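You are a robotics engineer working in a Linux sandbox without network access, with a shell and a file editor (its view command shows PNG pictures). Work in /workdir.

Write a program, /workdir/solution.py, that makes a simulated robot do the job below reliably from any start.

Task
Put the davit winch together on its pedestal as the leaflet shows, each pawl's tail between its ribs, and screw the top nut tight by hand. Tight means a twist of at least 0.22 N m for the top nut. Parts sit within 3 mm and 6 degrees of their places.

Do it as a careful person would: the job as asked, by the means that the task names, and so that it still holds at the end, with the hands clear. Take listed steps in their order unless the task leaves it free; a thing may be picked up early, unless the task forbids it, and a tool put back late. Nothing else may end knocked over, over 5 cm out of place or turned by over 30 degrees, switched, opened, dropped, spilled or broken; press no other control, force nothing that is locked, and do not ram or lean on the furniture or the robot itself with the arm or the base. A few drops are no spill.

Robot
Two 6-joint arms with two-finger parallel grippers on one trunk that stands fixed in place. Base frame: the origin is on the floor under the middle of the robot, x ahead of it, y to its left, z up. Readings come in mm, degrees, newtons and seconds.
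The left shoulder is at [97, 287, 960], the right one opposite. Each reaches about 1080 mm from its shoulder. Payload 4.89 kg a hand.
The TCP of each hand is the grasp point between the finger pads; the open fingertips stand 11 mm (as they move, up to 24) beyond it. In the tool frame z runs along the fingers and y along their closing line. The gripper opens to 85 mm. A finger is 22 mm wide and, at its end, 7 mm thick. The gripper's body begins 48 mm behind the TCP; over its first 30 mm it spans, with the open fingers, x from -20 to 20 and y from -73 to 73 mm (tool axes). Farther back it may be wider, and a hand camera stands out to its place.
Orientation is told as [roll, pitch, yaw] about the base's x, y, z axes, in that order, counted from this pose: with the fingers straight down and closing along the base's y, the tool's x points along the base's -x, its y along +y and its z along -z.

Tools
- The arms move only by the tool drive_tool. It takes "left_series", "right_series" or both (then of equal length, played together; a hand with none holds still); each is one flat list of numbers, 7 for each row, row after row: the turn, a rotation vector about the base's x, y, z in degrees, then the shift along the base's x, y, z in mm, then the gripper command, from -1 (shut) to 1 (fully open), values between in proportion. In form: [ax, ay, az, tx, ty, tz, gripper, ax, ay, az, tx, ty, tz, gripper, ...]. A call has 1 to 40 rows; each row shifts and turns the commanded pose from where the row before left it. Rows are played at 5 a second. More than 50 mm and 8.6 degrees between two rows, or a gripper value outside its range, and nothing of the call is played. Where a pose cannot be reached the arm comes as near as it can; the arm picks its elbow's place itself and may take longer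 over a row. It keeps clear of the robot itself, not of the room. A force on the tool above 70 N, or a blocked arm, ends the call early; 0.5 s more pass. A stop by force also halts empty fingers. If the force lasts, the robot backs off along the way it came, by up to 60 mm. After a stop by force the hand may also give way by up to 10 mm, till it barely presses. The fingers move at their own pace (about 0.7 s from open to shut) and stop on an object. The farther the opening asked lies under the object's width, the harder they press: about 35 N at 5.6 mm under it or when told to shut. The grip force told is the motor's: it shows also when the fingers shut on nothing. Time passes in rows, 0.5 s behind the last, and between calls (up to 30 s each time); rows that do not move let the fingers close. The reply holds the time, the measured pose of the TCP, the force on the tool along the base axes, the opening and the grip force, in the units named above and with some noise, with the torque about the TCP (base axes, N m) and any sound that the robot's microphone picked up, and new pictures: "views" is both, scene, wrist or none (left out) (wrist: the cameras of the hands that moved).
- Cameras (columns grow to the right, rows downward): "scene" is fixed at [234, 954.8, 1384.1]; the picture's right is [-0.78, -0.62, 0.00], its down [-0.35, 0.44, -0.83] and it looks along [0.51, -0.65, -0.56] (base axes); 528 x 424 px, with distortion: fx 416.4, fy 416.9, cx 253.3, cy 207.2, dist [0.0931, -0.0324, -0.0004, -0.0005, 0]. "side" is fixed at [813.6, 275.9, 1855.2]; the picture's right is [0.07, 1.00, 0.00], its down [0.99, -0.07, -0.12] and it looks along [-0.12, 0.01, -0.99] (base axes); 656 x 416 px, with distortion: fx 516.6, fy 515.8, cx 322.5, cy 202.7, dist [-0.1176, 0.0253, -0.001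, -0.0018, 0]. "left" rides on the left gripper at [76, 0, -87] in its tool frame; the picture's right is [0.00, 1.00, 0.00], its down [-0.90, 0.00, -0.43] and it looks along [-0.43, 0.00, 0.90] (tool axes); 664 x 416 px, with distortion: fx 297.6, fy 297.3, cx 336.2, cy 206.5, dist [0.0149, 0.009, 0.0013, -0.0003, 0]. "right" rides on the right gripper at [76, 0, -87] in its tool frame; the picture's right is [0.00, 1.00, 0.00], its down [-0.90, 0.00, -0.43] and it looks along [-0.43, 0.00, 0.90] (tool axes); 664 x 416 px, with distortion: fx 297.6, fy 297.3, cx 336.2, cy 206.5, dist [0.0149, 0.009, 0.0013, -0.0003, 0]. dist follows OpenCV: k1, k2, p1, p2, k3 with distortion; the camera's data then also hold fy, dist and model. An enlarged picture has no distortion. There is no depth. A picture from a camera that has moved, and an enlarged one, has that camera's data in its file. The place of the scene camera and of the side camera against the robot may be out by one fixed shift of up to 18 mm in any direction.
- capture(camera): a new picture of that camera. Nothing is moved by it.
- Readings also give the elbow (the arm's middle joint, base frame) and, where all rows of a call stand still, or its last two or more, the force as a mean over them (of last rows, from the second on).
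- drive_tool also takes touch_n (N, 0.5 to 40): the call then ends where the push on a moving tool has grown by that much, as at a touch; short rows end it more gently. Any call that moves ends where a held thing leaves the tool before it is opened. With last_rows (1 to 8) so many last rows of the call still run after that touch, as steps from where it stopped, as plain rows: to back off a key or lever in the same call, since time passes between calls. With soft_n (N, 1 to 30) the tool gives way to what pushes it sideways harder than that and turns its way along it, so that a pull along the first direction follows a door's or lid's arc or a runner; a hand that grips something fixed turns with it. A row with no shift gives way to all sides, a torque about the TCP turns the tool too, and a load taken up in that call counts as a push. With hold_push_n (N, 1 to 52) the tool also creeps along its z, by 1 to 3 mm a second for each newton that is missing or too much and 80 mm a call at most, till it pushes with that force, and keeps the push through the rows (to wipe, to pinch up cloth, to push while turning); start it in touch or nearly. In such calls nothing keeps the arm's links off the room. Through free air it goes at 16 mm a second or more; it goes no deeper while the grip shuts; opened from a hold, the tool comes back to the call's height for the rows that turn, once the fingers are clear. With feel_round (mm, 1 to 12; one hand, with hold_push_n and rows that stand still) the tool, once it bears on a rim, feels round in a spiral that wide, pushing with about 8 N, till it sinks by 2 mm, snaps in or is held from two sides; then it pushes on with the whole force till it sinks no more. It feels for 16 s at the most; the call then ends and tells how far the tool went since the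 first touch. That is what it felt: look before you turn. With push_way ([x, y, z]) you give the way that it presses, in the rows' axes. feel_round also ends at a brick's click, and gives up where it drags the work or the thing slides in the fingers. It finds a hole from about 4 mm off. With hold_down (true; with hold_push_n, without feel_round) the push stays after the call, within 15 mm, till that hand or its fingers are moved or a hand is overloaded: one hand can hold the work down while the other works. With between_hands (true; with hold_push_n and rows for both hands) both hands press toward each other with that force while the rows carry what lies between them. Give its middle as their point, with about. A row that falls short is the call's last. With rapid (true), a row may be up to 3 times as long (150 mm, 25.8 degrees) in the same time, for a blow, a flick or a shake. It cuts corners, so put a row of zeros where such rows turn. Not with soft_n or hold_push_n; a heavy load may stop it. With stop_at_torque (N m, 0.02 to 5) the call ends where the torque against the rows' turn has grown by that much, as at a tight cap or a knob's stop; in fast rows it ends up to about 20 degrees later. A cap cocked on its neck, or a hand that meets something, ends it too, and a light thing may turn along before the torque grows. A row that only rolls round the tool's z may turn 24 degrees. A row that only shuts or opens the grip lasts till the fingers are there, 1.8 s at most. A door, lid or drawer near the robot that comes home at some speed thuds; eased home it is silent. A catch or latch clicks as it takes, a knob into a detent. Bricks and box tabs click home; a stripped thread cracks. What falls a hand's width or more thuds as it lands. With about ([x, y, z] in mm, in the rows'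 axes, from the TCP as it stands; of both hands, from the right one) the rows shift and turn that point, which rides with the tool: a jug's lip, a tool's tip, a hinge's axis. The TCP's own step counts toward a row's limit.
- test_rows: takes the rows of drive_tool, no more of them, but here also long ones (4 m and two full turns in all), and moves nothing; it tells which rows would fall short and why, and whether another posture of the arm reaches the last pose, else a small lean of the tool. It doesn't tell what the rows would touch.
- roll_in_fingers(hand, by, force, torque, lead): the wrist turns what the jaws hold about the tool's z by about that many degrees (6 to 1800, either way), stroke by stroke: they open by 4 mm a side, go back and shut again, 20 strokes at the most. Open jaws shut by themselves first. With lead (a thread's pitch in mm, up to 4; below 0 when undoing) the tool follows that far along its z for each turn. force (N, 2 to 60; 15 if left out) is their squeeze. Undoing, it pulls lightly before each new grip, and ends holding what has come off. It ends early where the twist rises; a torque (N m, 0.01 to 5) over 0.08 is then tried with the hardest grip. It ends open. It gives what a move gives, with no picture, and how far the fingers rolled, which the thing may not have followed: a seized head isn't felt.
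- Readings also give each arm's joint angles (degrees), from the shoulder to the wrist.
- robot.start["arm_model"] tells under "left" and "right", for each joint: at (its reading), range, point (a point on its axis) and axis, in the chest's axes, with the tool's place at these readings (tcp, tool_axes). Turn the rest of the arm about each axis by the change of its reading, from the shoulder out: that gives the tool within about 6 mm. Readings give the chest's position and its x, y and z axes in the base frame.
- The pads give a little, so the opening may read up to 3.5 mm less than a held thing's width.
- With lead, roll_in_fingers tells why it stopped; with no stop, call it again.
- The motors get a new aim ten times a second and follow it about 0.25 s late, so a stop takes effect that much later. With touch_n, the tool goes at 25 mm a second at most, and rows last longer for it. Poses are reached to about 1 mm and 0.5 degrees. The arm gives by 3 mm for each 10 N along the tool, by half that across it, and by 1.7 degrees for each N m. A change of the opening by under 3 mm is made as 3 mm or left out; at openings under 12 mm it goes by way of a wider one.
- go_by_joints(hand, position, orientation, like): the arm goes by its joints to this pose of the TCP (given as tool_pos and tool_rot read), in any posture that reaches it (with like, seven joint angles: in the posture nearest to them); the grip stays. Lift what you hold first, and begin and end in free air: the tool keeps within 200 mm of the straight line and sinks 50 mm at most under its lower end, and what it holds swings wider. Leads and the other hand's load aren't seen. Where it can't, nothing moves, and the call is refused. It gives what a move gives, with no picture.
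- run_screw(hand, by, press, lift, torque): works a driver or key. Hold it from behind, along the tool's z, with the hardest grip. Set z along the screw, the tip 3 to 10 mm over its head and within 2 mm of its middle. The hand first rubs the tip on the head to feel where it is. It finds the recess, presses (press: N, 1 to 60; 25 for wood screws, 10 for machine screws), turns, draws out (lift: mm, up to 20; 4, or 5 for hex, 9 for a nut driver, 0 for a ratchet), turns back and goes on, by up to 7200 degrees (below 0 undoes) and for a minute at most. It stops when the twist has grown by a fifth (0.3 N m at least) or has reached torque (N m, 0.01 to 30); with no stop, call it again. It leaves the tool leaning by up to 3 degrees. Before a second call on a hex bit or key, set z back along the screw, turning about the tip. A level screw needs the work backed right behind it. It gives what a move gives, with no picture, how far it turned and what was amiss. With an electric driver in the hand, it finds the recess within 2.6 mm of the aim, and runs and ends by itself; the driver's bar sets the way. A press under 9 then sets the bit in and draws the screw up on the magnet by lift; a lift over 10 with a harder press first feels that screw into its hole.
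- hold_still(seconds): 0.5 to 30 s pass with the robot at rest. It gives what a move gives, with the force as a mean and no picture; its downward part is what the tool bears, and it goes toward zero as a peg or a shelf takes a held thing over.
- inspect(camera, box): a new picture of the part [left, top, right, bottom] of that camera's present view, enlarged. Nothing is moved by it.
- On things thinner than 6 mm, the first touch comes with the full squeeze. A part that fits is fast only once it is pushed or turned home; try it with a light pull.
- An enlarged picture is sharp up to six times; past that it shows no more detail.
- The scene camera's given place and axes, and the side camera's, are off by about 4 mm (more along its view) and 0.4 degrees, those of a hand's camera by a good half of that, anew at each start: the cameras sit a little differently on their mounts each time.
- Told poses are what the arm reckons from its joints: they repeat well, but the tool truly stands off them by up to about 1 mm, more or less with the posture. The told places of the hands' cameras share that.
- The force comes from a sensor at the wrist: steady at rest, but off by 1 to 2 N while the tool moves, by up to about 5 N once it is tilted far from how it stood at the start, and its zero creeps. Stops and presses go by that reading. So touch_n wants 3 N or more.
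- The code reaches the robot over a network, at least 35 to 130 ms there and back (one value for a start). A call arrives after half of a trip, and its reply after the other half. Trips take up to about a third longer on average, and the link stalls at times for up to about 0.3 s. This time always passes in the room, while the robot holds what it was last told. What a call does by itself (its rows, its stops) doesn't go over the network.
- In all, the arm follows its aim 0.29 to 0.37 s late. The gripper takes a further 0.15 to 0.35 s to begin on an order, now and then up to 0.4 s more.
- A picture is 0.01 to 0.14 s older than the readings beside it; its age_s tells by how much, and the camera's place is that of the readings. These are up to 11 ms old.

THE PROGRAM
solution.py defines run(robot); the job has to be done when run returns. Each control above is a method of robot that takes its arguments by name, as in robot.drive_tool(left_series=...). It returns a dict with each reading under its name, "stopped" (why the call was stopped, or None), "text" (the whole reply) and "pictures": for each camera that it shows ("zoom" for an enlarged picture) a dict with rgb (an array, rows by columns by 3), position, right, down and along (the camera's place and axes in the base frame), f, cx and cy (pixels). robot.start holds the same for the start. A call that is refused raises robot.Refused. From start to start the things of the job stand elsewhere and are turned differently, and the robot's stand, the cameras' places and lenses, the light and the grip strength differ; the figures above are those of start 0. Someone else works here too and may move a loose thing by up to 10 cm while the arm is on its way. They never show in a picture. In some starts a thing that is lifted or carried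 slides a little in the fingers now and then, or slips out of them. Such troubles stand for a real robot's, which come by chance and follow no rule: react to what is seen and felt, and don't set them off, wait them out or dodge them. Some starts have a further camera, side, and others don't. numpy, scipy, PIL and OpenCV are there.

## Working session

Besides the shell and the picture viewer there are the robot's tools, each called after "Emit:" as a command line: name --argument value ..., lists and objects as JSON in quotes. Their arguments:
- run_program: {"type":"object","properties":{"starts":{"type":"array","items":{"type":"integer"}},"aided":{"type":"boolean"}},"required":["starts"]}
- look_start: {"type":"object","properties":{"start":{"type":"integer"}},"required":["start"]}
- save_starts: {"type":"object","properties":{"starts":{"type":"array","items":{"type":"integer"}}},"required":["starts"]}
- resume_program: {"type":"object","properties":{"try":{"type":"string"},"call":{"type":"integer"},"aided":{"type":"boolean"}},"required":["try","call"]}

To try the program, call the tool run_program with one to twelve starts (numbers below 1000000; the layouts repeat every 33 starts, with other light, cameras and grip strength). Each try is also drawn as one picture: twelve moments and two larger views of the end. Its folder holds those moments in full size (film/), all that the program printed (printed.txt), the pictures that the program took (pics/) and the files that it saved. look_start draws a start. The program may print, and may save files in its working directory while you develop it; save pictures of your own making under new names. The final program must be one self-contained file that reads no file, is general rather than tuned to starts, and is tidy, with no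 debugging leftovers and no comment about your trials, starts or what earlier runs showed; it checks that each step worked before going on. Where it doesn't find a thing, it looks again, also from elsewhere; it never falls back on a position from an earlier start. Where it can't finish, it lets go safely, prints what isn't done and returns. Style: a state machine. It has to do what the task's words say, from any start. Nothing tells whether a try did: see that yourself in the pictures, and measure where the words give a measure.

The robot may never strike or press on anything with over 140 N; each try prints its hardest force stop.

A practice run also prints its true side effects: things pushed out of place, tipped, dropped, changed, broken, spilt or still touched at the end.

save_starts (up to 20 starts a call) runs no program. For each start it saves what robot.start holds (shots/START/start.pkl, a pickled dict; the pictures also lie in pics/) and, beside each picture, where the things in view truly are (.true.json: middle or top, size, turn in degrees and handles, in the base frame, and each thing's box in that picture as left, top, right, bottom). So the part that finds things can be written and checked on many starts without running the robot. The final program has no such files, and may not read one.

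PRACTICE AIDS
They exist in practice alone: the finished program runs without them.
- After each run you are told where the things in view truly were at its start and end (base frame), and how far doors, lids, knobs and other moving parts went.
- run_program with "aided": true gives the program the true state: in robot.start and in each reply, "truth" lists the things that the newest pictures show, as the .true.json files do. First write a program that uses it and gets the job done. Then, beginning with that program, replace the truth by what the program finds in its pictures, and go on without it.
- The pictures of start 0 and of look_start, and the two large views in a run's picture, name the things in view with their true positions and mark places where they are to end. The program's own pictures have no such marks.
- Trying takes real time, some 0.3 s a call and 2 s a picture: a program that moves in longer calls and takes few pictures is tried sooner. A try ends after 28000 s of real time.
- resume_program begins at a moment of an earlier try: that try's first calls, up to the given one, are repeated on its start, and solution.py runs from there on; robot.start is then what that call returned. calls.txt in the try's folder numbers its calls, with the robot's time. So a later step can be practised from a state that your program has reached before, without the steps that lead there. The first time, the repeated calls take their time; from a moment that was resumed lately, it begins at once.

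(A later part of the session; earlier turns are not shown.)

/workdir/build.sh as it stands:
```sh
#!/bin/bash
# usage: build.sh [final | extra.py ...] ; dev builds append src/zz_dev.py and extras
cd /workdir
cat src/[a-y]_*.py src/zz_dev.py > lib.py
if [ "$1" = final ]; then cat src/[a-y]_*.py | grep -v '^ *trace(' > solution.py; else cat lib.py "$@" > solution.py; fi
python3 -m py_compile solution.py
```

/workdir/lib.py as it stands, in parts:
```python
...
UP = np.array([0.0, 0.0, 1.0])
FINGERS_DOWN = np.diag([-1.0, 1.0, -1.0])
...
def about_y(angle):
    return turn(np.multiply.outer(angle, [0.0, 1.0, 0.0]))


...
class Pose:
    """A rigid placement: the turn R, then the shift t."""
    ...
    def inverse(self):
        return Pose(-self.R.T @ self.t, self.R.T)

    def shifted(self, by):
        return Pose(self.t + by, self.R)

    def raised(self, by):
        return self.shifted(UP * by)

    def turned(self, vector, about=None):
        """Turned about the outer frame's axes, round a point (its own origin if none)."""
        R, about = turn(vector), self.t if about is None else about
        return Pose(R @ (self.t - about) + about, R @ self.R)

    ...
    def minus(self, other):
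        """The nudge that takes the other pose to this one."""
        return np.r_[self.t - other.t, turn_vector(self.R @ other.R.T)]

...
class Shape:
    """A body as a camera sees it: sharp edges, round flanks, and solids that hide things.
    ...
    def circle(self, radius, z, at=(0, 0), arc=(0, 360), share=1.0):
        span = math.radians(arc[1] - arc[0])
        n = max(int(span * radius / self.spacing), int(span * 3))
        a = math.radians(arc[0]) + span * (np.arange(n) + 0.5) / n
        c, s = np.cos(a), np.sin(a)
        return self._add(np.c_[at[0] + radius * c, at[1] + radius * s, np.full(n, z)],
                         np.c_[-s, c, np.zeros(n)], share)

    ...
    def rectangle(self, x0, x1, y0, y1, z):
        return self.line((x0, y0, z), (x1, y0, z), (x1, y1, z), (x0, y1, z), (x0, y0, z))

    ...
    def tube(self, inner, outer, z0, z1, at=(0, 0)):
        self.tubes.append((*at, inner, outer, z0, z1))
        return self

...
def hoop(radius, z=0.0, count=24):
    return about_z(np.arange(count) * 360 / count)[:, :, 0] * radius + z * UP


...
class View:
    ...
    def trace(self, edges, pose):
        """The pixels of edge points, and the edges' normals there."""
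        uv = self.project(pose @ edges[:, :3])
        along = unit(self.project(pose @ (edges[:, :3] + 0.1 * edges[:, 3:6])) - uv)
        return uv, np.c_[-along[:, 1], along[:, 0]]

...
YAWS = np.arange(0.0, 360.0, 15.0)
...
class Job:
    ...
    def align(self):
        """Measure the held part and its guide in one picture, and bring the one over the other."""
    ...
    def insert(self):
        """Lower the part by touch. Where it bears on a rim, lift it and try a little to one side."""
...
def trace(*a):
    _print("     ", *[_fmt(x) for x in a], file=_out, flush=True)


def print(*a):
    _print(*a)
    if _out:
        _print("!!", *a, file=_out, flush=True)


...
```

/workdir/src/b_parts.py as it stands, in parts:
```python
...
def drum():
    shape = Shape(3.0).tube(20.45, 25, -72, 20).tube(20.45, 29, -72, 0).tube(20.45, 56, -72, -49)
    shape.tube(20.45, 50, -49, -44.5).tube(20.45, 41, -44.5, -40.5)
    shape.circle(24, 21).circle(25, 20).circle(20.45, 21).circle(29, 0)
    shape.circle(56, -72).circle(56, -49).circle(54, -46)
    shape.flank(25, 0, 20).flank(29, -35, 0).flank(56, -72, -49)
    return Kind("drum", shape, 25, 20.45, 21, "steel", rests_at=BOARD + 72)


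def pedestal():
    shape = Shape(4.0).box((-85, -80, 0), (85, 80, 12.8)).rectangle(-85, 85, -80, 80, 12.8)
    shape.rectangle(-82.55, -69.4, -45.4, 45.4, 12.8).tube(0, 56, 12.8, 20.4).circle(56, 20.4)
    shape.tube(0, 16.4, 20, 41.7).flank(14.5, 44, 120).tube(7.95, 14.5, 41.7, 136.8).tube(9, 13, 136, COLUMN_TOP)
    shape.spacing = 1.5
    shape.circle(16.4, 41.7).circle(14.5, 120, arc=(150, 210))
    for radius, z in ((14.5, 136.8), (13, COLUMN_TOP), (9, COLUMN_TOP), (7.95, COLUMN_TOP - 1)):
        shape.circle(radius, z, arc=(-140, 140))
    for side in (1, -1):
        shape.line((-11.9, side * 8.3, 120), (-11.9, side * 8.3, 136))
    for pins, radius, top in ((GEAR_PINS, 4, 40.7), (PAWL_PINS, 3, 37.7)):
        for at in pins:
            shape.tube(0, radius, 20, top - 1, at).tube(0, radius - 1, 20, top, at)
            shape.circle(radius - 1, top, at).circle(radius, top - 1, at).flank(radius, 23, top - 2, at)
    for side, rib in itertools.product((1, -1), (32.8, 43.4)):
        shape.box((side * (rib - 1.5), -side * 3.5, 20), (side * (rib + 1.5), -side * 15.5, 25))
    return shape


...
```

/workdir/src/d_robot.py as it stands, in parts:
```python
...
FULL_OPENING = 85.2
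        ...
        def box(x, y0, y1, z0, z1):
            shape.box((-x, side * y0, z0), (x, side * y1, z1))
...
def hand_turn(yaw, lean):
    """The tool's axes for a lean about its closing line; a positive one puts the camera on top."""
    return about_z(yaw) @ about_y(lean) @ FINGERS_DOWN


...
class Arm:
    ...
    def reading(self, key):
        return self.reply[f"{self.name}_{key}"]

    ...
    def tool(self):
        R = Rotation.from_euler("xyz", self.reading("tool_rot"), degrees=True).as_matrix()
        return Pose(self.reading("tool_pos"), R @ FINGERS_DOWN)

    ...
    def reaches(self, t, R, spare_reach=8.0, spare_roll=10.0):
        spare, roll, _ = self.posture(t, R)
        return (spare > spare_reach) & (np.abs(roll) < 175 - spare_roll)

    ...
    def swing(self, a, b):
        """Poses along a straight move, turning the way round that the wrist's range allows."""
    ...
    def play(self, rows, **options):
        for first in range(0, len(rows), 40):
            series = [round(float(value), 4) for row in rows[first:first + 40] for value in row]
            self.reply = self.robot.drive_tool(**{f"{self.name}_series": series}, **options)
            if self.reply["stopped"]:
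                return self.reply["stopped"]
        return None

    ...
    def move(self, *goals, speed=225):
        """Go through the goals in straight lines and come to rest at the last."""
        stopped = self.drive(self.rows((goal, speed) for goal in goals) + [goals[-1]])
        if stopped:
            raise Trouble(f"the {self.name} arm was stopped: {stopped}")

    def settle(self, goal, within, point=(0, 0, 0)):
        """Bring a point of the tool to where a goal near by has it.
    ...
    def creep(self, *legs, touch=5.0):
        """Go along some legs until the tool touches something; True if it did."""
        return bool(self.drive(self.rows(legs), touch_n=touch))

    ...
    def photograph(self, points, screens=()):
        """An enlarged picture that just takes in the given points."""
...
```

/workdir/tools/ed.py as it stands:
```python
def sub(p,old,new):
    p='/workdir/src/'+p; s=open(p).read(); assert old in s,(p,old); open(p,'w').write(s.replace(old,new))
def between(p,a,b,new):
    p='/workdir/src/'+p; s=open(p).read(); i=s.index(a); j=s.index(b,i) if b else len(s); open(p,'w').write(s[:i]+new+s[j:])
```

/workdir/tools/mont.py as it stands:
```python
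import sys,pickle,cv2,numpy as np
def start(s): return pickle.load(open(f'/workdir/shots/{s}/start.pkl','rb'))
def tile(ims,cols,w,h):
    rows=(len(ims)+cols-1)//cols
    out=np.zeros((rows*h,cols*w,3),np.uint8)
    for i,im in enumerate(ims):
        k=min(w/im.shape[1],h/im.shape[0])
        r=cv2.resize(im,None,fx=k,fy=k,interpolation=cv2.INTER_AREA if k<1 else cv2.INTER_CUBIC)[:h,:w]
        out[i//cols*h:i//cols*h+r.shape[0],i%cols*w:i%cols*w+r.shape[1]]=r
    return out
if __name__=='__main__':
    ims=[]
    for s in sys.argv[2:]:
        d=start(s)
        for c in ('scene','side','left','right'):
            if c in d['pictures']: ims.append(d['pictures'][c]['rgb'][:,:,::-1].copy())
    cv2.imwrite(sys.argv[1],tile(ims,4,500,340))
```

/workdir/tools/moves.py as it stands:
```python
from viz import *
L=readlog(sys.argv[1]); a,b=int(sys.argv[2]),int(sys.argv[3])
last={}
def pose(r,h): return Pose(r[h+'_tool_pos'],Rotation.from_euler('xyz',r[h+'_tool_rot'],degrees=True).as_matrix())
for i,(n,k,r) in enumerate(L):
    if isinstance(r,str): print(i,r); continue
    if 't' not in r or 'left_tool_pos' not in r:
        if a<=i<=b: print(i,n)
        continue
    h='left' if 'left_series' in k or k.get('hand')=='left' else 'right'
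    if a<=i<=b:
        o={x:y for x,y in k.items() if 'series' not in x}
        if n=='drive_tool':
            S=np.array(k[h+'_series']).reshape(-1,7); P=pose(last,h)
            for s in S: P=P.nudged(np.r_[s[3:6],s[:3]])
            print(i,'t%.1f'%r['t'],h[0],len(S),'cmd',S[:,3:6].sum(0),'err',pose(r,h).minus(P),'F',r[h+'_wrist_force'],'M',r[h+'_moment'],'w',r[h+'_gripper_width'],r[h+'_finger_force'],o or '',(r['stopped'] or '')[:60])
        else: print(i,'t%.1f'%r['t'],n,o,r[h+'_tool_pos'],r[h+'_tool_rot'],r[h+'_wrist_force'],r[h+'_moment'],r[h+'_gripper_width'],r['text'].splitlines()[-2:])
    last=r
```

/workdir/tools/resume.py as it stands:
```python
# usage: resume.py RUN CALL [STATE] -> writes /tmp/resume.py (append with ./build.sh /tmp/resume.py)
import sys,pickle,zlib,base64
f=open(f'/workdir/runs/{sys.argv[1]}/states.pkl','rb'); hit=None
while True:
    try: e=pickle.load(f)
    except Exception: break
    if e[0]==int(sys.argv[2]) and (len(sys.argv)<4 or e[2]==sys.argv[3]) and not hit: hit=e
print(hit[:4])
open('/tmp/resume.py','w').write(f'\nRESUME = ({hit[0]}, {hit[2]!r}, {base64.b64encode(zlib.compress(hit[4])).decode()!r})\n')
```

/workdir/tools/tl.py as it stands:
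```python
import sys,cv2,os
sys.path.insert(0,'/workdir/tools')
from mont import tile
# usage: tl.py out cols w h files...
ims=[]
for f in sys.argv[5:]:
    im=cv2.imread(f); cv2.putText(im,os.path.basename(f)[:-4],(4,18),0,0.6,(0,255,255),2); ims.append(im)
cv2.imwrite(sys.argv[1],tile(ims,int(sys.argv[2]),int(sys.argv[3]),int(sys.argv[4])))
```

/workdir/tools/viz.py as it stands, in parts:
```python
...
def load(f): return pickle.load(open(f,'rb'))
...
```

```bash
cd /workdir; sed -n '/CHOOSE pawl/,$p' runs/023_start1/trace.txt | grep -v "CHOOSE\|RELEASE\|APPROACH\|width\|miss\|^      ((\|INSPECT" | cut -c1-130 | head -120
```

```text
      right lean 20.00 cost 2.05 drop 0.00
      at [-109.72 -324.68    9.01] tilt 0.88
[123] t299 GRASP pawl
      right lean 20.00 cost 2.00 drop 0.00
[126] t307 ALIGN pawl
      held 0.81 [ 0.33 -0.49 -0.47  0.85 -0.25  0.14] [0.07 0.04 0.28 0.19 0.14 0.12]
      pedestal 0.81 [-0.3  -0.45  1.05  0.05 -0.05 -0.03]
      seat [-0.34 -0.47  1.01 -0.   -0.   -0.03]
[129] t315 INSERT pawl
      short [-0.18  0.42 18.72] [ 0.22  0.42 -0.58 -0.12 -0.11 -0.11] (0.80 0.00 2.40) None
[133] t323 VERIFY pawl
      pedestal 0.53 [ 0.19 -0.7  -1.46 -0.13  0.05  0.09]
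      sits 0.76 [-0.6   0.42  1.51  0.47 -0.77  1.81]
      left lean 0.00 cost 2.40 drop 0.00
      at [-109.42 -254.63    9.87] tilt 0.17
[141] t346 GRASP pawl
      left lean 0.00 cost 2.13 drop 0.00
[144] t354 ALIGN pawl
      held 0.84 [ 0.61  0.02 -0.41  0.12 -0.16  0.25] [0.16 0.1  0.23 0.46 0.17 0.35]
      pedestal 0.95 [ 0.11 -0.03  0.53 -0.07 -0.2  -0.01]
      seat [-0.02  0.01  0.65 -0.   -0.   -0.01]
[147] t359 INSERT pawl
      short [-0.05  0.38 18.44] [-0.15  0.08  0.14  0.03  0.17 -0.2 ] (0.80 0.90 1.10) stopped in row 14 (l
[151] t367 VERIFY pawl
      pedestal 0.66 [-0.26  0.05  0.39 -0.02 -0.05 -0.02]
      sits 0.80 [ 0.31  0.18 -0.2  -0.06  0.06  0.2 ]
      right lean 40.00 cost 1.38 drop 0.00
      at [ 102.74 -155.41   16.36] tilt 0.06
[159] t391 GRASP washer
      right lean 40.00 cost 1.12 drop 0.00
[162] t399 ALIGN washer
      held 0.73 [-0.05 -0.1  -0.33 -0.    0.32  0.  ] [0.02 0.02 0.1  0.95 0.89 3.  ]
      pedestal 0.62 [-0.92 -0.21 -0.17 -0.08 -0.02  0.04]
      seat [-0.97 -0.   -0.17 -0.    0.    0.04]
[165] t403 INSERT washer
      short [ 0.13 -0.05 99.23] [ 0.13 -0.15  0.43  0.07 -0.23 -0.02] (1.40 -1.40 -0.70) stopped in row 31 (r
[169] t415 VERIFY washer
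      pedestal 0.48 [-0.7  -0.44  0.05 -0.04 -0.01  0.06]
      sits 0.84 [-0.19  0.29  0.17 -0.03 -0.11 -0.02]
      right lean 30.00 cost 0.78 drop 0.00
      at [  24.5  -230.33    9.51] tilt 0.05
[176] t427 GRASP bearing
      right lean 30.00 cost 0.72 drop 0.00
[179] t435 ALIGN bearing
      held 0.72 [ 0.24  0.53 -0.06 -0.13 -0.22 -0.07] [0.04 0.04 0.1  0.15 0.14 3.  ]
      pedestal 0.66 [-0.95 -0.78 -0.22 -0.06  0.01 -0.09]
      seat [-0.92 -0.64 -0.22 -0.    0.   -0.09]
[182] t440 INSERT bearing
      short [-0.42 -0.08 94.34] [ 0.28 -0.28  0.24  0.04 -0.03 -0.1 ] (1.40 0.10 -0.40) None
[186] t451 VERIFY bearing
      pedestal 0.51 [-1.09 -1.02  0.22 -0.01 -0.03  0.07]
      sits 0.76 [ 0.36 -0.24 -0.41 -0.04 -0.25  0.25]
      right lean 40.00 cost 1.50 drop 0.00
      at [ -45.76 -282.37    9.74] tilt 0.08
[193] t461 GRASP spacer
      right lean 40.00 cost 1.48 drop 0.00
[196] t470 ALIGN spacer
      held 0.91 [0.08 0.36 0.08 0.07 0.22 0.06] [0.03 0.03 0.09 0.16 0.16 3.  ]
      pedestal 0.60 [-0.96 -0.51 -0.4  -0.1   0.03  0.1 ]
      seat [-0.88 -0.28 -0.4  -0.    0.    0.1 ]
[199] t475 INSERT spacer
      short [-0.12 -0.04 74.62] [-0.02 -0.24  0.42  0.02 -0.27  0.  ] (1.20 0.10 2.60) None
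[206] t489 VERIFY spacer
      pedestal 0.54 [-1.02 -0.77  0.16 -0.13 -0.04  0.06]
      sits 0.82 [-0.16  0.12 -0.02  0.17 -0.02  0.1 ]
      right lean 20.00 cost 0.66 drop 0.00
      at [  24.62 -155.42    8.75] tilt 0.15
[213] t498 GRASP bearing
      right lean 20.00 cost 0.61 drop 0.00
[216] t506 ALIGN bearing
      held 0.67 [ 0.19  0.45 -0.38 -0.11 -0.47 -0.04] [0.09 0.06 0.18 0.22 0.2  3.  ]
      pedestal 0.72 [-0.3  -1.09 -0.52 -0.08 -0.02 -0.04]
      seat [-0.34 -0.9  -0.52 -0.    0.   -0.04]
[219] t511 INSERT bearing
      short [-0.5   0.2  58.64] [-0.    0.6   0.14 -0.33  0.04  0.06] (1.00 1.00 0.70) stopped in row 22 (r
[223] t521 VERIFY bearing
      pedestal 0.56 [-0.74 -0.68 -0.21 -0.08 -0.03  0.03]
      sits 0.85 [ 0.31  0.17 -0.33  0.08 -0.06 -0.1 ]
      left lean 20.00 cost 0.52 drop 0.00
      at [144.18 334.4   80.61] tilt 8.40
[231] t541 GRASP drum
      left lean 20.00 cost 0.35 drop 0.00
[234] t549 ALIGN drum
      held 0.83 [ 0.24 -0.06  0.52  0.27  0.08 -0.6 ] [0.06 0.04 0.19 0.07 0.08 2.96]
      pedestal 0.74 [-0.12 -0.05 -0.62 -0.04 -0.02  0.  ]
      seat [-0.17  0.04 -0.62 -0.   -0.    0.  ]
[237] t555 INSERT drum
      short [ -0.19   0.18 117.74] [ 1.11 -0.12 14.64  0.16 -0.23  0.03] (0.60 0.70 -2.60) stopped in row 29 (l
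      short [-0.49 -0.42 17.54] [-0.79 -0.02 14.54  0.16 -0.23 -0.07] (1.80 1.00 -4.80) stopped in row 3 (le
      short [ 0.41 -0.32 18.14] [ 0.71 -0.32 14.44  0.25 -0.21 -0.03] (1.30 1.20 -3.00) stopped in row 3 (le
      short [-0.49  0.28 17.94] [ 0.21  0.38 14.54  0.16 -0.23  0.03] (0.80 1.50 -2.70) stopped in row 3 (le
      short [-1.09 -0.62 16.84] [-0.99 -0.72 14.64  0.34 -0.19  0.  ] (1.50 2.70 -2.20) stopped in row 3 (le
      short [-0.69 -0.42 17.14] [-0.59 -0.52 14.44  0.25 -0.21 -0.03] (0.30 1.20 -2.70) stopped in row 3 (le
      short [ 0.01 -0.72 17.94] [ 0.11 -0.72 14.34  0.34 -0.19  0.  ] (1.20 0.80 -2.60) stopped in row 3 (le
!! INSERT: the drum didn't go home
[255] t582 RECOVER drum
[256] t584 ALIGN drum
      SOUND 257 (heard: thud)
      held 0.85 [-0.1  -0.03  0.08  0.4   0.5  -0.32] [0.05 0.04 0.17 0.07 0.08 2.98]
      pedestal 0.74 [ 0.36  0.28 -0.5   0.   -0.07  0.06]
      seat [ 0.19  0.28 -0.5  -0.   -0.    0.06]
[259] t589 INSERT drum
      short [ -0.91  -0.2  118.07] [-0.71  0.6  14.07  0.07 -0.35 -0.  ] (1.40 0.70 -6.20) stopped in row 30 (l
      short [-0.31 -0.1  17.77] [-0.41 -0.4  13.87 -0.04  0.14  0.  ] (0.90 1.00 -4.60) stopped in row 3 (le
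      short [ 0.69  0.1  16.97] [ 1.19  0.2  13.97 -0.22  0.1  -0.07] (-0.50 0.60 -5.10) stopped in row 3 (le
      short [ 0.09  0.8  16.97] [ 0.39  1.   13.87 -0.32  0.07 -0.1 ] (0.70 -0.20 -6.10) stopped in row 3 (le
      short [-0.51  0.7  16.77] [ 0.19  0.7  13.87 -0.22  0.1  -0.07] (0.90 1.00 -5.30) stopped in row 3 (le
      short [-0.01  0.1  16.87] [ 0.69  0.   13.97 -0.22  0.1  -0.07] (0.60 0.20 -5.40) stopped in row 3 (le
      short [-0.01 -0.1  17.47] [ 0.59 -0.1  13.77 -0.13  0.12 -0.03] (1.00 0.90 -4.50) stopped in row 3 (le
!! INSERT: the drum didn't go home
[278] t618 RECOVER drum
[279] t619 ALIGN drum
      held 0.86 [-0.15 -0.03  0.02 -0.24  0.7   0.64] [0.06 0.04 0.2  0.09 0.08 2.95]
      pedestal 0.75 [ 0.37  0.06 -0.53 -0.05 -0.06 -0.  ]
      seat [ 0.24  0.18 -0.53 -0.   -0.   -0.  ]
[282] t624 INSERT drum
      short [ -0.39   0.13 118.18] [ 0.01 -0.17 13.58 -0.1   0.33  0.1 ] (0.00 1.20 -4.70) stopped in row 30 (l
      short [ 0.51 -0.07 17.08] [ 1.11  0.03 13.48 -0.13  0.43  0.1 ] (0.30 0.40 -4.60) stopped in row 3 (le
      short [ 0.91  0.43 16.18] [ 1.11  0.33 13.28 -0.1   0.33  0.1 ] (-0.50 0.10 -4.90) stopped in row 3 (le
      short [ 0.31  0.43 16.28] [ 1.01  0.43 13.58 -0.13  0.43  0.1 ] (0.20 1.20 -5.80) stopped in row 3 (le
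```

```bash
cd /workdir; sed -n '/ALIGN pawl/,/CHOOSE washer/p' runs/023_start5/trace.txt | grep -v "CHOOSE\|RELEASE\|APPROACH\|width\|miss\|^      ((\|INSPECT" | cut -c1-130 | head -60; for s in 3 5; do sed -n '/CHOOSE drum/,$p' runs/023_start$s/trace.txt | cut -c1-200 | head -14; grep -o "(drum [^)]*)" runs/023_start$s/trace.txt | head -1; done
```

```text
[123] t299 ALIGN pawl
      held 0.77 [ 0.54  0.21 -0.91  0.11 -0.12  0.85] [0.17 0.05 0.12 0.23 0.16 0.35]
      pedestal 0.51 [ 1.13 -0.15 -0.79  0.41  0.36 -0.23]
      seat [ 1.33 -0.27 -0.62  0.    0.   -0.23]
[126] t308 INSERT pawl
      short [ 0.12 -0.14 18.77] [ 0.22  0.16 17.27  0.13  0.48  0.05] (-1.00 0.10 0.50) stopped in row 5 (ri
      short [-0.08 -0.04 20.57] [-0.28  0.16 16.87  0.12  0.58  0.05] (-1.20 0.00 0.00) stopped in row 7 (ri
      short [ 0.52  0.36 19.77] [ 0.52  0.36 17.57 -0.12 -0.14  0.14] (-0.50 -0.20 0.80) stopped in row 7 (ri
      short [-0.28  0.16 20.17] [-0.88  0.46 16.67 -0.12 -0.14  0.04] (-0.50 -0.20 0.30) stopped in row 8 (ri
      short [-0.18  0.36 19.67] [-0.88  0.26 16.87 -0.12 -0.14  0.04] (0.00 0.00 0.00) stopped in row 5 (ri
      short [-0.78  0.06 19.47] [-1.28  0.06 15.97 -0.12 -0.14  0.04] (-0.30 0.20 0.00) stopped in row 7 (ri
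      short [-0.18 -0.84 18.67] [ 0.02 -0.84 17.37 -0.21 -0.14  0.11] (-0.10 0.30 1.00) stopped in row 5 (ri
!! INSERT: the pawl didn't go home
[150] t344 RECOVER pawl
[151] t346 ALIGN pawl
      held 0.79 [ 0.22  0.02 -0.17 -0.68  0.88 -1.62] [0.18 0.05 0.12 0.24 0.17 0.4 ]
      pedestal 0.56 [ 1.27  0.15 -1.09  0.61  0.61  0.01]
      seat [ 1.67 -0.26 -0.8   0.    0.    0.01]
[154] t349 INSERT pawl
      short [-0.13  0.12 18.87] [-0.23  0.02 17.87  0.04  0.08  0.08] (-0.20 -0.10 0.40) stopped in row 5 (ri
      short [-0.13 -0.58 21.07] [-0.03 -0.68 17.87  0.13  0.08  0.12] (0.10 -0.20 0.20) stopped in row 7 (ri
      short [ 0.57 -0.08 21.07] [ 0.37  0.02 17.87  0.13  0.08  0.12] (-0.20 0.10 0.80) stopped in row 8 (ri
      short [ 0.07  0.62 21.07] [ 0.47  1.02 17.87  0.13  0.08  0.12] (-0.20 -0.10 1.10) stopped in row 7 (ri
      short [-0.03  0.52 21.57] [-0.33  0.62 17.77  0.13  0.08  0.12] (-0.20 -0.10 0.80) stopped in row 8 (ri
      short [ 0.07 -0.38 20.87] [ 0.27 -0.18 17.57  0.13  0.08  0.12] (0.20 0.30 0.50) stopped in row 7 (ri
      short [ 0.27 -0.28 20.47] [ 0.47 -0.18 17.97  0.13  0.08  0.12] (-0.20 -0.10 0.70) stopped in row 7 (ri
!! INSERT: the pawl didn't go home
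[179] t388 RECOVER pawl
[180] t389 ALIGN pawl
      held 0.80 [ 0.09  0.   -0.07  0.06  0.45  0.07] [0.18 0.05 0.12 0.24 0.16 0.4 ]
      pedestal 0.52 [ 0.11  0.1   0.72  0.18 -0.06  0.35]
      seat [ 0.13 -0.25  0.65  0.   -0.    0.35]
[183] t393 INSERT pawl
      short [-0.03 -0.3  19.12] [-0.33 -0.   15.02  0.21 -0.27  0.13] (0.20 0.20 0.80) stopped in row 8 (ri
      short [-0.33 -0.3  18.12] [-0.63 -0.2  14.42  0.21 -0.17  0.13] (-0.70 0.20 0.00) stopped in row 8 (ri
      short [ 0.67  0.1  17.42] [ 0.47  0.2  15.62  0.21 -0.27  0.13] (-0.60 0.20 -0.50) stopped in row 5 (ri
      short [ 0.37  0.1  18.42] [ 0.27  0.1  15.92  0.21 -0.27  0.13] (0.10 0.30 0.70) stopped in row 5 (ri
      short [-0.53 -0.   19.42] [-0.53  0.1   1.42  0.21 -0.27  0.13] (-0.10 0.10 0.60) stopped in row 15 (r
[200] t421 VERIFY pawl
      pedestal 0.49 [ 1.82 -0.29 -2.92  0.    0.02  0.09]
      sits 0.81 [-0.63  0.11  1.03 -0.19 -0.58  0.19]
      right lean 0.00 cost 2.23 drop 0.00
      at [-109.98 -255.15    9.54] tilt 0.16
[207] t432 GRASP pawl
      right lean 0.00 cost 2.13 drop 0.00
[210] t440 ALIGN pawl
      held 0.89 [ 0.21  0.12 -0.81 -0.04 -0.27  0.16] [0.14 0.05 0.23 0.25 0.17 0.21]
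      pedestal 0.83 [-0.34 -0.09  0.48  0.01 -0.1  -0.01]
      seat [-0.4  -0.1   0.55  0.   -0.   -0.01]
[213] t446 INSERT pawl
      short [ 0.31  0.24 18.71] [ 0.21  0.34  0.51 -0.11 -0.04 -0.15] (0.60 0.10 0.40) stopped in row 15 (r
[218] t456 VERIFY pawl
      pedestal 0.52 [-0.51 -0.24  0.11 -0.11 -0.07  0.04]
      sits 0.82 [0.29 0.01 0.54 0.57 0.17 0.35]
[224] t530 CHOOSE drum
[224] t530 INSPECT drum
      ()
!! INSPECT: the drum isn't where it was
[227] t542 RECOVER drum
[228] t544 SEARCH drum
      ((0.91 drum [ 72. 311.  82.] 0) (0.91 drum [ 72. 311.  78.] 0) (0.91 drum [ 72. 311.  79.] 0) (0.35 drum [-98. 362.  74.] 102))
[230] t546 CHOOSE drum
[230] t546 INSPECT drum
      ()
!! INSPECT: the drum isn't where it was
[232] t549 RECOVER drum
[232] t549 SEARCH drum
      ((0.36 drum [-99. 360.  74.] 102) (0.26 drum [246. 196.  68.] 90) (0.22 drum [203. 304.  62.] 90))
(drum [ 73. 312.  81.] 0.86)
[289] t614 CHOOSE drum
[289] t614 INSPECT drum
      ()
!! INSPECT: the drum isn't where it was
[292] t626 RECOVER drum
[292] t626 SEARCH drum
      ((0.86 drum [ 89. 357.  79.] 0) (0.86 drum [ 89. 357.  84.] 0) (0.85 drum [ 88. 357.  82.] 0) (0.85 drum [ 89. 357.  78.] 0))
[294] t629 CHOOSE drum
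[294] t629 INSPECT drum
      ()
!! INSPECT: the drum isn't where it was
[296] t632 RECOVER drum
[296] t632 SEARCH drum
      ((0.32 drum [-68. 399.  66.] 96) (0.16 drum [185. 199.  64.] 78) (0.11 drum [184. 201.  68.] 84) (0.09 drum [-12. 346.  70.] 90))
(drum [ 89. 357.  81.] 0.79)
```

```bash
cd /workdir/tools; python3 rp.py 023_start5 123 1 2 plain >/dev/null; cp ../v/rp.png ../v/a.png; python3 rp.py 023_start3 224 2 2 plain; cp ../v/rp.png ../v/b.png;  python3 rp.py 023_start1 234 1 2 plain > /dev/null; python3 -c "
import cv2,numpy as np
cv2.imwrite('/workdir/v/c.png',np.vstack([cv2.imread('/workdir/v/%s.png'%n) for n in ('a','b','rp')]))"
```

```text
224 CHOOSE
224 INSPECT
      ()
INSPECT: the drum isn't where it was
```

View /workdir/v/c.png

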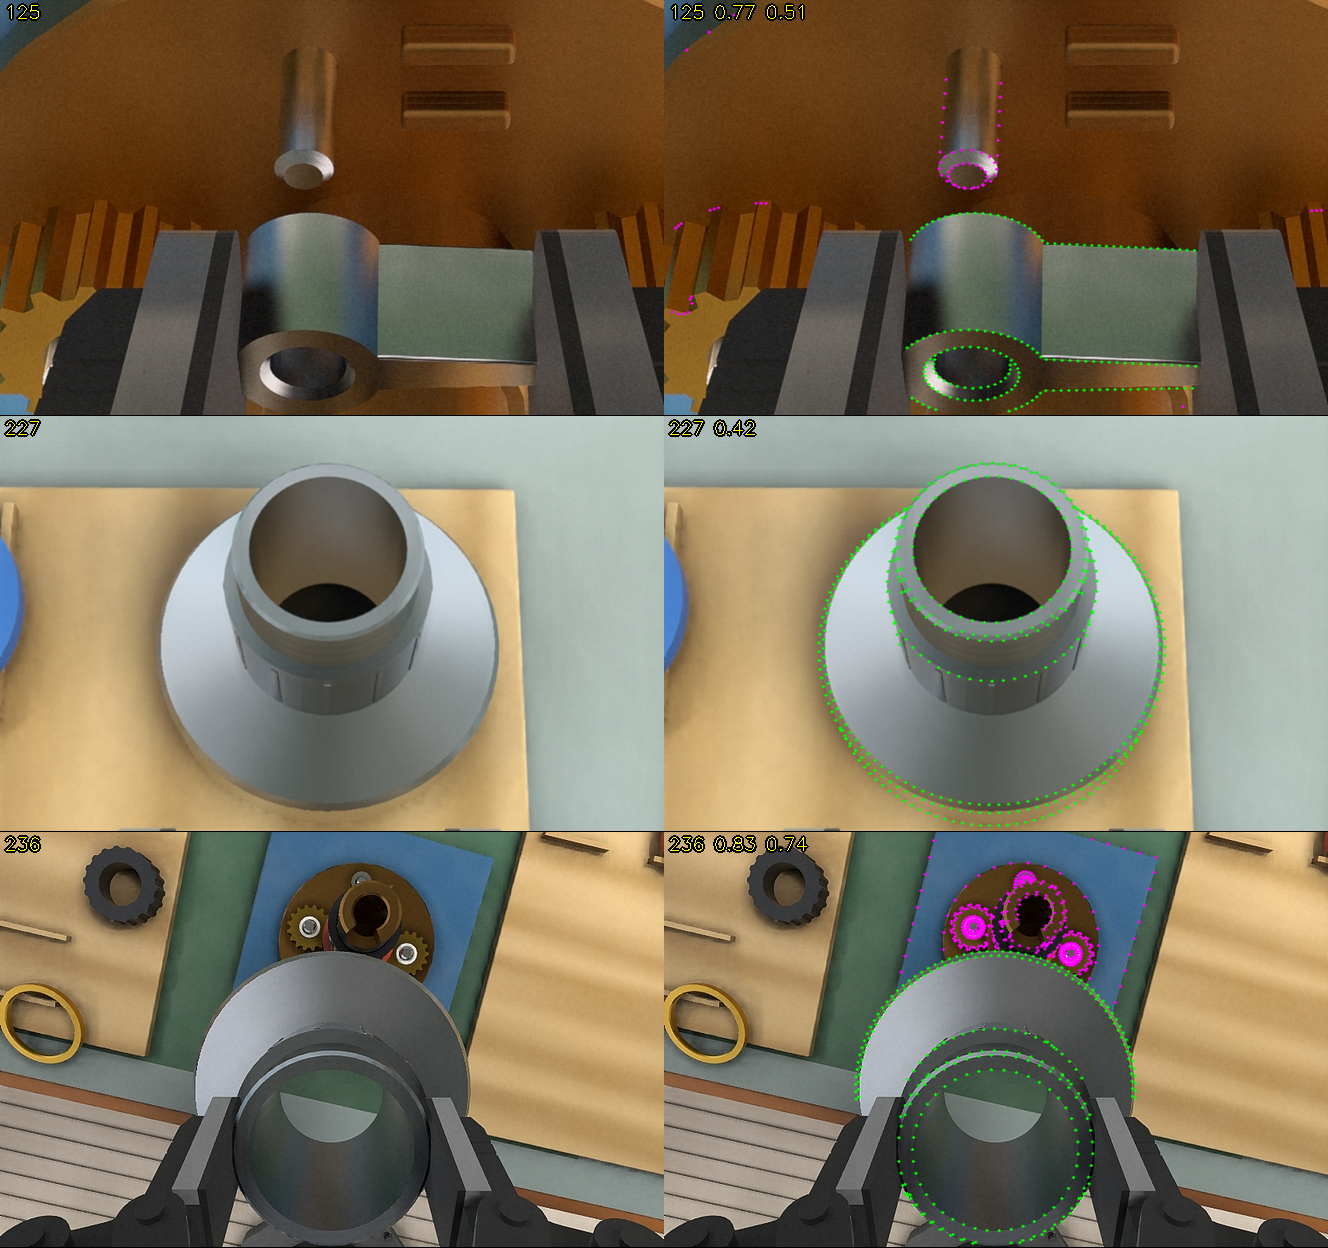

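```bash
cd /workdir; python3 tools/resume.py 023_start1 237; cat >> /tmp/resume.py <<'EOF'
def EXPERIMENT(job, robot):
    step, grip = job.step, job.grip
    arm = grip.arm
    other = job.arms[1]
    home = job.target @ grip.hold
    g = arm.opening / FULL_OPENING * 2 - 1
    def show(w): trace(w, arm.tool.minus(home), arm.reading("wrist_force"), arm.reading("moment"), arm.width, str(arm.reply["stopped"])[:20])
    start, rest = arm.tool, other.tool
    show("start")
    arm.move(start.shifted((-150, 0, 150)), speed=100)
    up = arm.tool.turned((-35, 0, 0))
    arm.move(up, speed=100)
    drum = arm.tool @ grip.hold.inverse()
    mid = drum @ (0, 0, -60)
    best = None
    for yaw in YAWS:
        for lean in (100, 110, 120):
            R = hand_turn(yaw, lean); sight = R @ about_y(-15) @ UP
            t = mid - 230 * sight - R @ other.mount.t
            if other.reaches(t, R) and (best is None or sight @ drum.R[:, 2] > best[0]): best = (sight @ drum.R[:, 2], t, R)
    trace(best)
    try:
        e = Rotation.from_matrix(best[2] @ FINGERS_DOWN).as_euler("xyz", degrees=True)
        other.reply = robot.go_by_joints(hand="right", position=best[1].tolist(), orientation=e.tolist())
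        other.photograph(drum @ hoop(65, -72))
        other.reply = robot.go_by_joints(hand="right", position=rest.t.tolist(), orientation=[0, 0, 0])
    except Exception as e:
        trace(e)
    arm.move(start.shifted((-150, 0, 150)), start.raised(20), start, speed=100)
EOF
./build.sh /tmp/resume.py
```

```text
(237, 237, 'INSERT', 10)
```

Emit:
resume_program --try "023_start1" --call 237

```text
start 1: the program ran to its end; ended at 565 s after 4 calls; force stops 0; side effects: winch drum is still touched; picture: runs/024_start1/film.png
truly, at the start (base frame, mm): winch pedestal middle [748.0, 137.0, 794.0], turned -92.0 degrees; gear bush middle [660.0, 5.0, 742.0], turned -90.0 degrees; winch gear middle [720.0, 5.0, 740.0], turned -90.0 degrees; winch pawl middle [660.0, -107.0, 740.0], turned -90.0 degrees; roller bearing middle [795.0, 0.0, 744.0], turned -90.0 degrees; thrust washer middle [873.0, 0.0, 743.0], turned -90.0 degrees; gear bush middle [660.0, -45.0, 742.0], turned -90.0 degrees; winch gear middle [720.0, -60.0, 740.0], turned -90.0 degrees; winch pawl middle [660.0, -177.0, 740.0], turned -90.0 degrees; roller bearing middle [795.0, -75.0, 744.0], turned -90.0 degrees; thrust washer middle [873.0, -80.0, 743.0], turned -90.0 degrees; bearing spacer middle [725.0, -127.0, 742.0], turned -90.0 degrees; winch drum middle [910.0, 489.0, 779.0], turned -14.0 degrees; lower jaw middle [855.0, 330.0, 745.0], turned -90.0 degrees; stripper ring middle [639.0, 352.0, 739.0], turned -66.0 degrees; upper jaw middle [674.0, 473.0, 743.0], turned -121.0 degrees
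truly, at the end (base frame, mm): winch pedestal middle [748.0, 137.0, 794.0], turned -92.0 degrees; gear bush middle [747.0, 103.0, 755.0], turned -80.0 degrees; winch gear middle [749.0, 171.0, 753.0], turned -53.0 degrees; winch pawl middle [787.0, 137.0, 753.0], turned -92.0 degrees; roller bearing middle [749.0, 137.0, 817.0], turned -81.0 degrees; thrust washer middle [748.0, 137.0, 769.0], turned -106.0 degrees; gear bush middle [749.0, 171.0, 755.0], turned 75.0 degrees; winch gear middle [747.0, 103.0, 754.0], turned -85.0 degrees; winch pawl middle [710.0, 138.0, 753.0], turned 89.0 degrees; roller bearing middle [748.0, 137.0, 781.0], turned -77.0 degrees; thrust washer middle [873.0, -80.0, 743.0], turned -90.0 degrees; bearing spacer middle [748.0, 137.0, 799.0], turned -75.0 degrees; winch drum middle [748.0, 136.0, 920.0], turned -39.0 degrees; lower jaw middle [855.0, 330.0, 745.0], turned -90.0 degrees; stripper ring middle [639.0, 352.0, 739.0], turned -66.0 degrees; upper jaw middle [674.0, 473.0, 743.0], turned -121.0 degrees
real time 16 cpu 1
```

```bash
cd /workdir; r=runs/$(ls runs | tail -1); cat $r/trace.txt; ls $r/pics | tail -2; cp $(ls $r/pics/*.png | tail -1) v/a.png
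```

```text
      start [ -0.39  -0.72 126.84   0.13  -0.13  -0.07] (0.50 1.10 -5.00) (-0.15 0.08 -0.05) 49.60 None
      (0.74 [570.57 -14.49 968.59] [[-0.13  0.97  0.22]
 [-0.48 -0.26  0.84]
 [ 0.87  0.    0.5 ]])
      it found no way there; nothing moved
!! real time 16 cpu 1ls: cannot access 'runs/024_start1/pics': No such file or directory
ls: cannot access 'runs/024_start1/pics/*.png': No such file or directory
cp: missing destination file operand after 'v/a.png'
Try 'cp --help' for more information.
```

View /workdir/v/a.png

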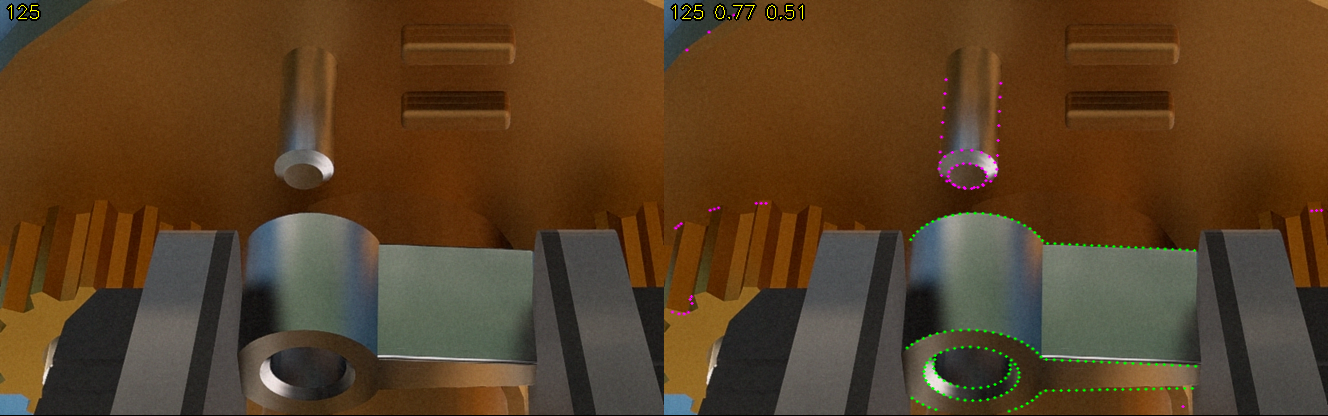

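```bash
cd /workdir; python3 tools/resume.py 023_start1 237; cat >> /tmp/resume.py <<'EOF'
def EXPERIMENT(job, robot):
    step, grip = job.step, job.grip
    arm = grip.arm
    other = job.arms[1]
    home = job.target @ grip.hold
    g = arm.opening / FULL_OPENING * 2 - 1
    def show(w): trace(w, arm.tool.minus(home), arm.reading("wrist_force"), arm.reading("moment"), arm.width, str(arm.reply["stopped"])[:20])
    start, rest = arm.tool, other.tool
    show("start")
    arm.move(start.shifted((-100, 0, 120)), speed=100)
    up = arm.tool.turned((-50, 0, 0))
    arm.move(up, speed=100)
    drum = arm.tool @ grip.hold.inverse()
    mid = drum @ (0, 0, -60)
    best = None
    for yaw in YAWS:
        for lean in (-50, -60, -70):
            R = hand_turn(yaw, lean); sight = R @ about_y(-15) @ UP
            t = mid - 260 * sight - R @ other.mount.t
            if other.reaches(t, R) and (best is None or sight @ drum.R[:, 2] > best[0]): best = (sight @ drum.R[:, 2], t, R)
    trace(best[:2], drum.t, drum.R[:, 2])
    way = other.swing(other.tool, Pose(best[1], best[2]))
    other.move(*way)
    other.photograph(drum @ hoop(65, -72))
    other.move(*way[::-1])
    arm.move(start.shifted((-100, 0, 120)), start.raised(20), start, speed=100)
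    job.align()
    home = job.target @ grip.hold
    arm.settle(home.raised(118), 0.5)
    arm.creep((home.raised(110), 5), (home, 25), touch=4); show("touch")
    for k in range(6):
        arm.play([[0, 0, 1.5, 0, 0, 0, g]] * 2 + [[0] * 6 + [g]] * 2, hold_push_n=3, about=(home.R @ grip.hold.inverse().t).tolist(), push_way=[0, 0, -1]); show("twist")
        if arm.tool.t[2] - home.t[2] < 2: break
EOF
./build.sh /tmp/resume.py
```

```text
(237, 237, 'INSERT', 10)
```

Emit:
resume_program --try "023_start1" --call 237

```text
start 1: the program ran to its end; ended at 589 s after 13 calls; force stops 0; side effects: winch drum is still touched; picture: runs/025_start1/film.png
truly, at the start (base frame, mm): winch pedestal middle [748.0, 137.0, 794.0], turned -92.0 degrees; gear bush middle [660.0, 5.0, 742.0], turned -90.0 degrees; winch gear middle [720.0, 5.0, 740.0], turned -90.0 degrees; winch pawl middle [660.0, -107.0, 740.0], turned -90.0 degrees; roller bearing middle [795.0, 0.0, 744.0], turned -90.0 degrees; thrust washer middle [873.0, 0.0, 743.0], turned -90.0 degrees; gear bush middle [660.0, -45.0, 742.0], turned -90.0 degrees; winch gear middle [720.0, -60.0, 740.0], turned -90.0 degrees; winch pawl middle [660.0, -177.0, 740.0], turned -90.0 degrees; roller bearing middle [795.0, -75.0, 744.0], turned -90.0 degrees; thrust washer middle [873.0, -80.0, 743.0], turned -90.0 degrees; bearing spacer middle [725.0, -127.0, 742.0], turned -90.0 degrees; winch drum middle [910.0, 489.0, 779.0], turned -14.0 degrees; lower jaw middle [855.0, 330.0, 745.0], turned -90.0 degrees; stripper ring middle [639.0, 352.0, 739.0], turned -66.0 degrees; upper jaw middle [674.0, 473.0, 743.0], turned -121.0 degrees
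truly, at the end (base frame, mm): winch pedestal middle [748.0, 137.0, 794.0], turned -92.0 degrees; gear bush middle [747.0, 103.0, 755.0], turned -80.0 degrees; winch gear middle [749.0, 171.0, 753.0], turned -53.0 degrees; winch pawl middle [787.0, 137.0, 753.0], turned -92.0 degrees; roller bearing middle [748.0, 137.0, 817.0], turned -78.0 degrees; thrust washer middle [748.0, 137.0, 769.0], turned -103.0 degrees; gear bush middle [749.0, 171.0, 755.0], turned 75.0 degrees; winch gear middle [747.0, 103.0, 754.0], turned -85.0 degrees; winch pawl middle [710.0, 138.0, 753.0], turned 89.0 degrees; roller bearing middle [748.0, 137.0, 781.0], turned -74.0 degrees; thrust washer middle [873.0, -80.0, 743.0], turned -90.0 degrees; bearing spacer middle [748.0, 137.0, 799.0], turned -72.0 degrees; winch drum middle [748.0, 137.0, 795.0], turned -36.0 degrees; lower jaw middle [855.0, 330.0, 745.0], turned -90.0 degrees; stripper ring middle [639.0, 352.0, 739.0], turned -66.0 degrees; upper jaw middle [674.0, 473.0, 743.0], turned -121.0 degrees
real time 71 cpu 1
```

```bash
cd /workdir; r=runs/$(ls runs | tail -1); cat $r/trace.txt; ls $r/pics | tail -4; cp $(ls $r/pics/*.png | head -1) v/a.png
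```

```text
      start [ -0.39  -0.72 126.84   0.13  -0.13  -0.07] (0.50 1.10 -5.00) (-0.15 0.08 -0.05) 49.60 None
      (0.60 [ 573.53  -57.6  1101.09]) [ 647.5   117.46 1075.  ] [0.   0.76 0.65]
      held 0.82 [-0.05 -0.02  0.03  0.06  0.13 -0.16] [0.04 0.04 0.15 0.07 0.08 3.  ]
      pedestal 0.75 [-0.09  0.05 -0.47 -0.01 -0.    0.05]
      seat [-0.1   0.09 -0.47 -0.    0.    0.05]
      touch [ 0.64 -0.13  1.83 -0.04 -0.2  -0.03] (0.50 1.00 -2.60) (-0.14 0.09 -0.02) 49.60 stopped in row 32 (l
      twist [ 0.34 -0.63  1.93  0.1   0.04  3.03] (0.30 1.30 -0.90) (-0.18 0.07 -0.07) 49.60 None
!! real time 71 cpu 1
284_zoom.json
284_zoom.png
288_zoom.json
288_zoom.png
```

View /workdir/v/a.png

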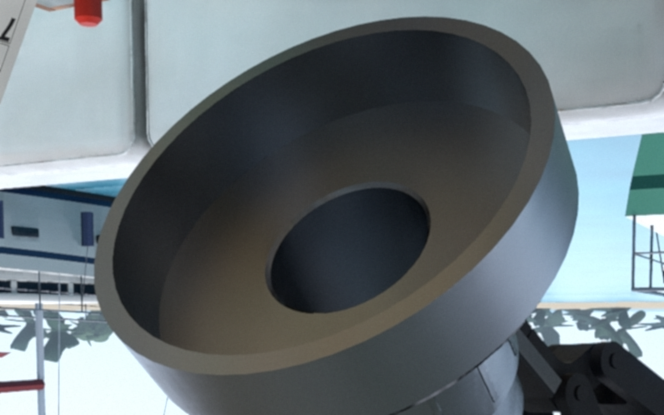

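```bash
cd /workdir/tools; cat > slips.py <<'EOF'
from viz import *
import os
for run in sorted(os.listdir('/workdir/runs')):
    if not os.path.exists(f'/workdir/runs/{run}/log.pkl') or run<(sys.argv[1] if len(sys.argv)>1 else '009'): continue
    f=open(f'/workdir/runs/{run}/log.pkl','rb'); L=[]
    while True:
        try: L.append(pickle.load(f))
        except Exception: break
    n=0; out=[]; prev=L[0][2]
    for i,(name,kw,r) in enumerate(L[1:],1):
        if isinstance(r,str) or name!='drive_tool': continue
        h='left' if 'left_series' in kw else 'right'
        if r[h+'_finger_force']>10 and prev[h+'_finger_force']<10: n+=1; t0=r['t']; p0=np.array(r[h+'_tool_pos'])
        if r['stopped'] and 'left the tool' in r['stopped']:
            out.append(f"carry {n} call {i} {r['t']-t0:.1f}s after grip, moved {np.array(r[h+'_tool_pos'])-p0} F {prev[h+'_finger_force']} rows {len(kw[h+'_series'])//7} {r['stopped'][:18]}")
        prev=r
    if n: print(run,n,out)
EOF
python3 slips.py; python3 moves.py 023_start0 62 68 | cut -c1-250
```

```text
011_start0 2 []
011_start1 2 []
011_start2 1 ['carry 1 call 55 6.0s after grip, moved [ 33.9  75.8 136.8] F 26.0 rows 40 stopped in row 17 ']
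012_start1 3 []
012_start3 2 ['carry 2 call 91 4.3s after grip, moved [ 39.9  33.  109.9] F 31.2 rows 30 stopped in row 9 (']
012_start4 1 []
017_start0 4 []
017_start1 4 []
017_start2 4 []
017_start3 5 ['carry 2 call 68 3.9s after grip, moved [41.8 34.3 37.5] F 31.1 rows 30 stopped in row 9 (']
017_start4 4 []
017_start5 3 []
023_start0 2 ['carry 2 call 69 8.1s after grip, moved [99.  85.8 59.3] F 24.2 rows 31 stopped in row 30 ']
023_start1 11 []
023_start3 10 []
023_start5 10 []
62 t158.2 l 3 cmd [0. 0. 0.] err [0.  0.2 0.  0.  0.  0. ] F [0.2, -0.3, -0.6] M [0.0, -0.02, -0.02] w 22.8 0.1  
63 t160.9 l 10 cmd [ 35.53 -56.18  22.  ] err [-0.13  0.48  0.1  -0.01 -0.21 -0.26] F [-0.1, -0.2, -0.8] M [-0.01, -0.01, -0.01] w 22.8 0.1  
64 inspect
65 t163.4 l 6 cmd [ 1.11 -0.81 -0.57] err [-0.01  0.01 -0.53  0.21 -0.1  -0.14] F [-0.4, -0.5, -0.3] M [0.06, -0.04, 0.0] w 22.8 0.0  
66 t166.9 l 14 cmd [  0.01  -0.01 -44.47] err [ 0.49  0.11 -0.23 -0.1   0.35  0.42] F [-0.2, -0.1, 0.3] M [0.04, -0.02, 0.01] w 22.8 0.0 {'touch_n': 5.0} 
67 t168.9 l 3 cmd [0. 0. 0.] err [0. 0. 0. 0. 0. 0.] F [-0.1, -0.5, 0.3] M [0.09, -0.02, 0.0] w 13.7 24.6  
68 t170.4 l 4 cmd [ 0.  0. 25.] err [ 0.   0.2 -0.3  0.   0.   0. ] F [0.4, -0.5, -0.8] M [0.05, 0.06, -0.04] w 13.7 24.2  
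```

```bash
cd /workdir; cat > /tmp/e.py <<'EOF'
import sys; sys.path.insert(0,'/workdir/tools')
from ed import *
sub('b_parts.py','''        shape.box((side * (rib - 1.5), -side * 3.5, 20), (side * (rib + 1.5), -side * 15.5, 25))
''','''        shape.box((side * (rib - 1.5), -side * 3.5, 20), (side * (rib + 1.5), -side * 15.5, 25))
        shape.rectangle(side * (rib - 1.5), side * (rib + 1.5), -side * 3.5, -side * 15.5, 25)
''')
sub('b_parts.py','''    shape.circle(56, -72).circle(56, -49).circle(54, -46)
''','''    shape.circle(56, -72).circle(56, -49).circle(54, -46).circle(20.45, -49).circle(29, -35)
''')
sub('b_parts.py','''tube(20.45, 29, -72, 0).tube(20.45, 56, -72, -49)''','''tube(20.45, 29, -49, 0).tube(51, 56, -72, -49)''')
sub('b_parts.py','''Shape(3.0).tube(20.45, 25, -72, 20)''','''Shape(3.0).tube(20.45, 25, -49, 20)''')
EOF
python3 /tmp/e.py; ./build.sh; cd tools; python3 rp.py 023_start5 123 1 1 >/dev/null; cp ../v/rp.png ../v/a.png; python3 rp.py 023_start3 224 2 1; cp ../v/rp.png ../v/b.png;  python3 rp.py 023_start1 228 1 1; cp ../v/rp.png ../v/c.png; python3 rp.py 023_start1 234 1 1;  python3 tl.py ../v/d.png 2 900 564 ../v/a.png ../v/b.png ../v/c.png ../v/rp.png
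```

```text
224 CHOOSE
224 INSPECT
      ()
INSPECT: the drum isn't where it was
228 APPROACH
      left lean 20.00 cost 0.52 drop 0.00
      ((0.62 0.81 1.95))
      at [144.18 334.4   80.65] tilt 8.41
234 ALIGN
      held 0.83 [ 0.45 -0.05  0.28  0.74  0.1  -1.91] [0.12 0.05 0.38 0.07 0.07 2.43]
      pedestal 0.78 [-0.11 -0.06 -0.67 -0.04 -0.02  0.01]
      seat [-0.16  0.05 -0.67 -0.   -0.    0.01]
```

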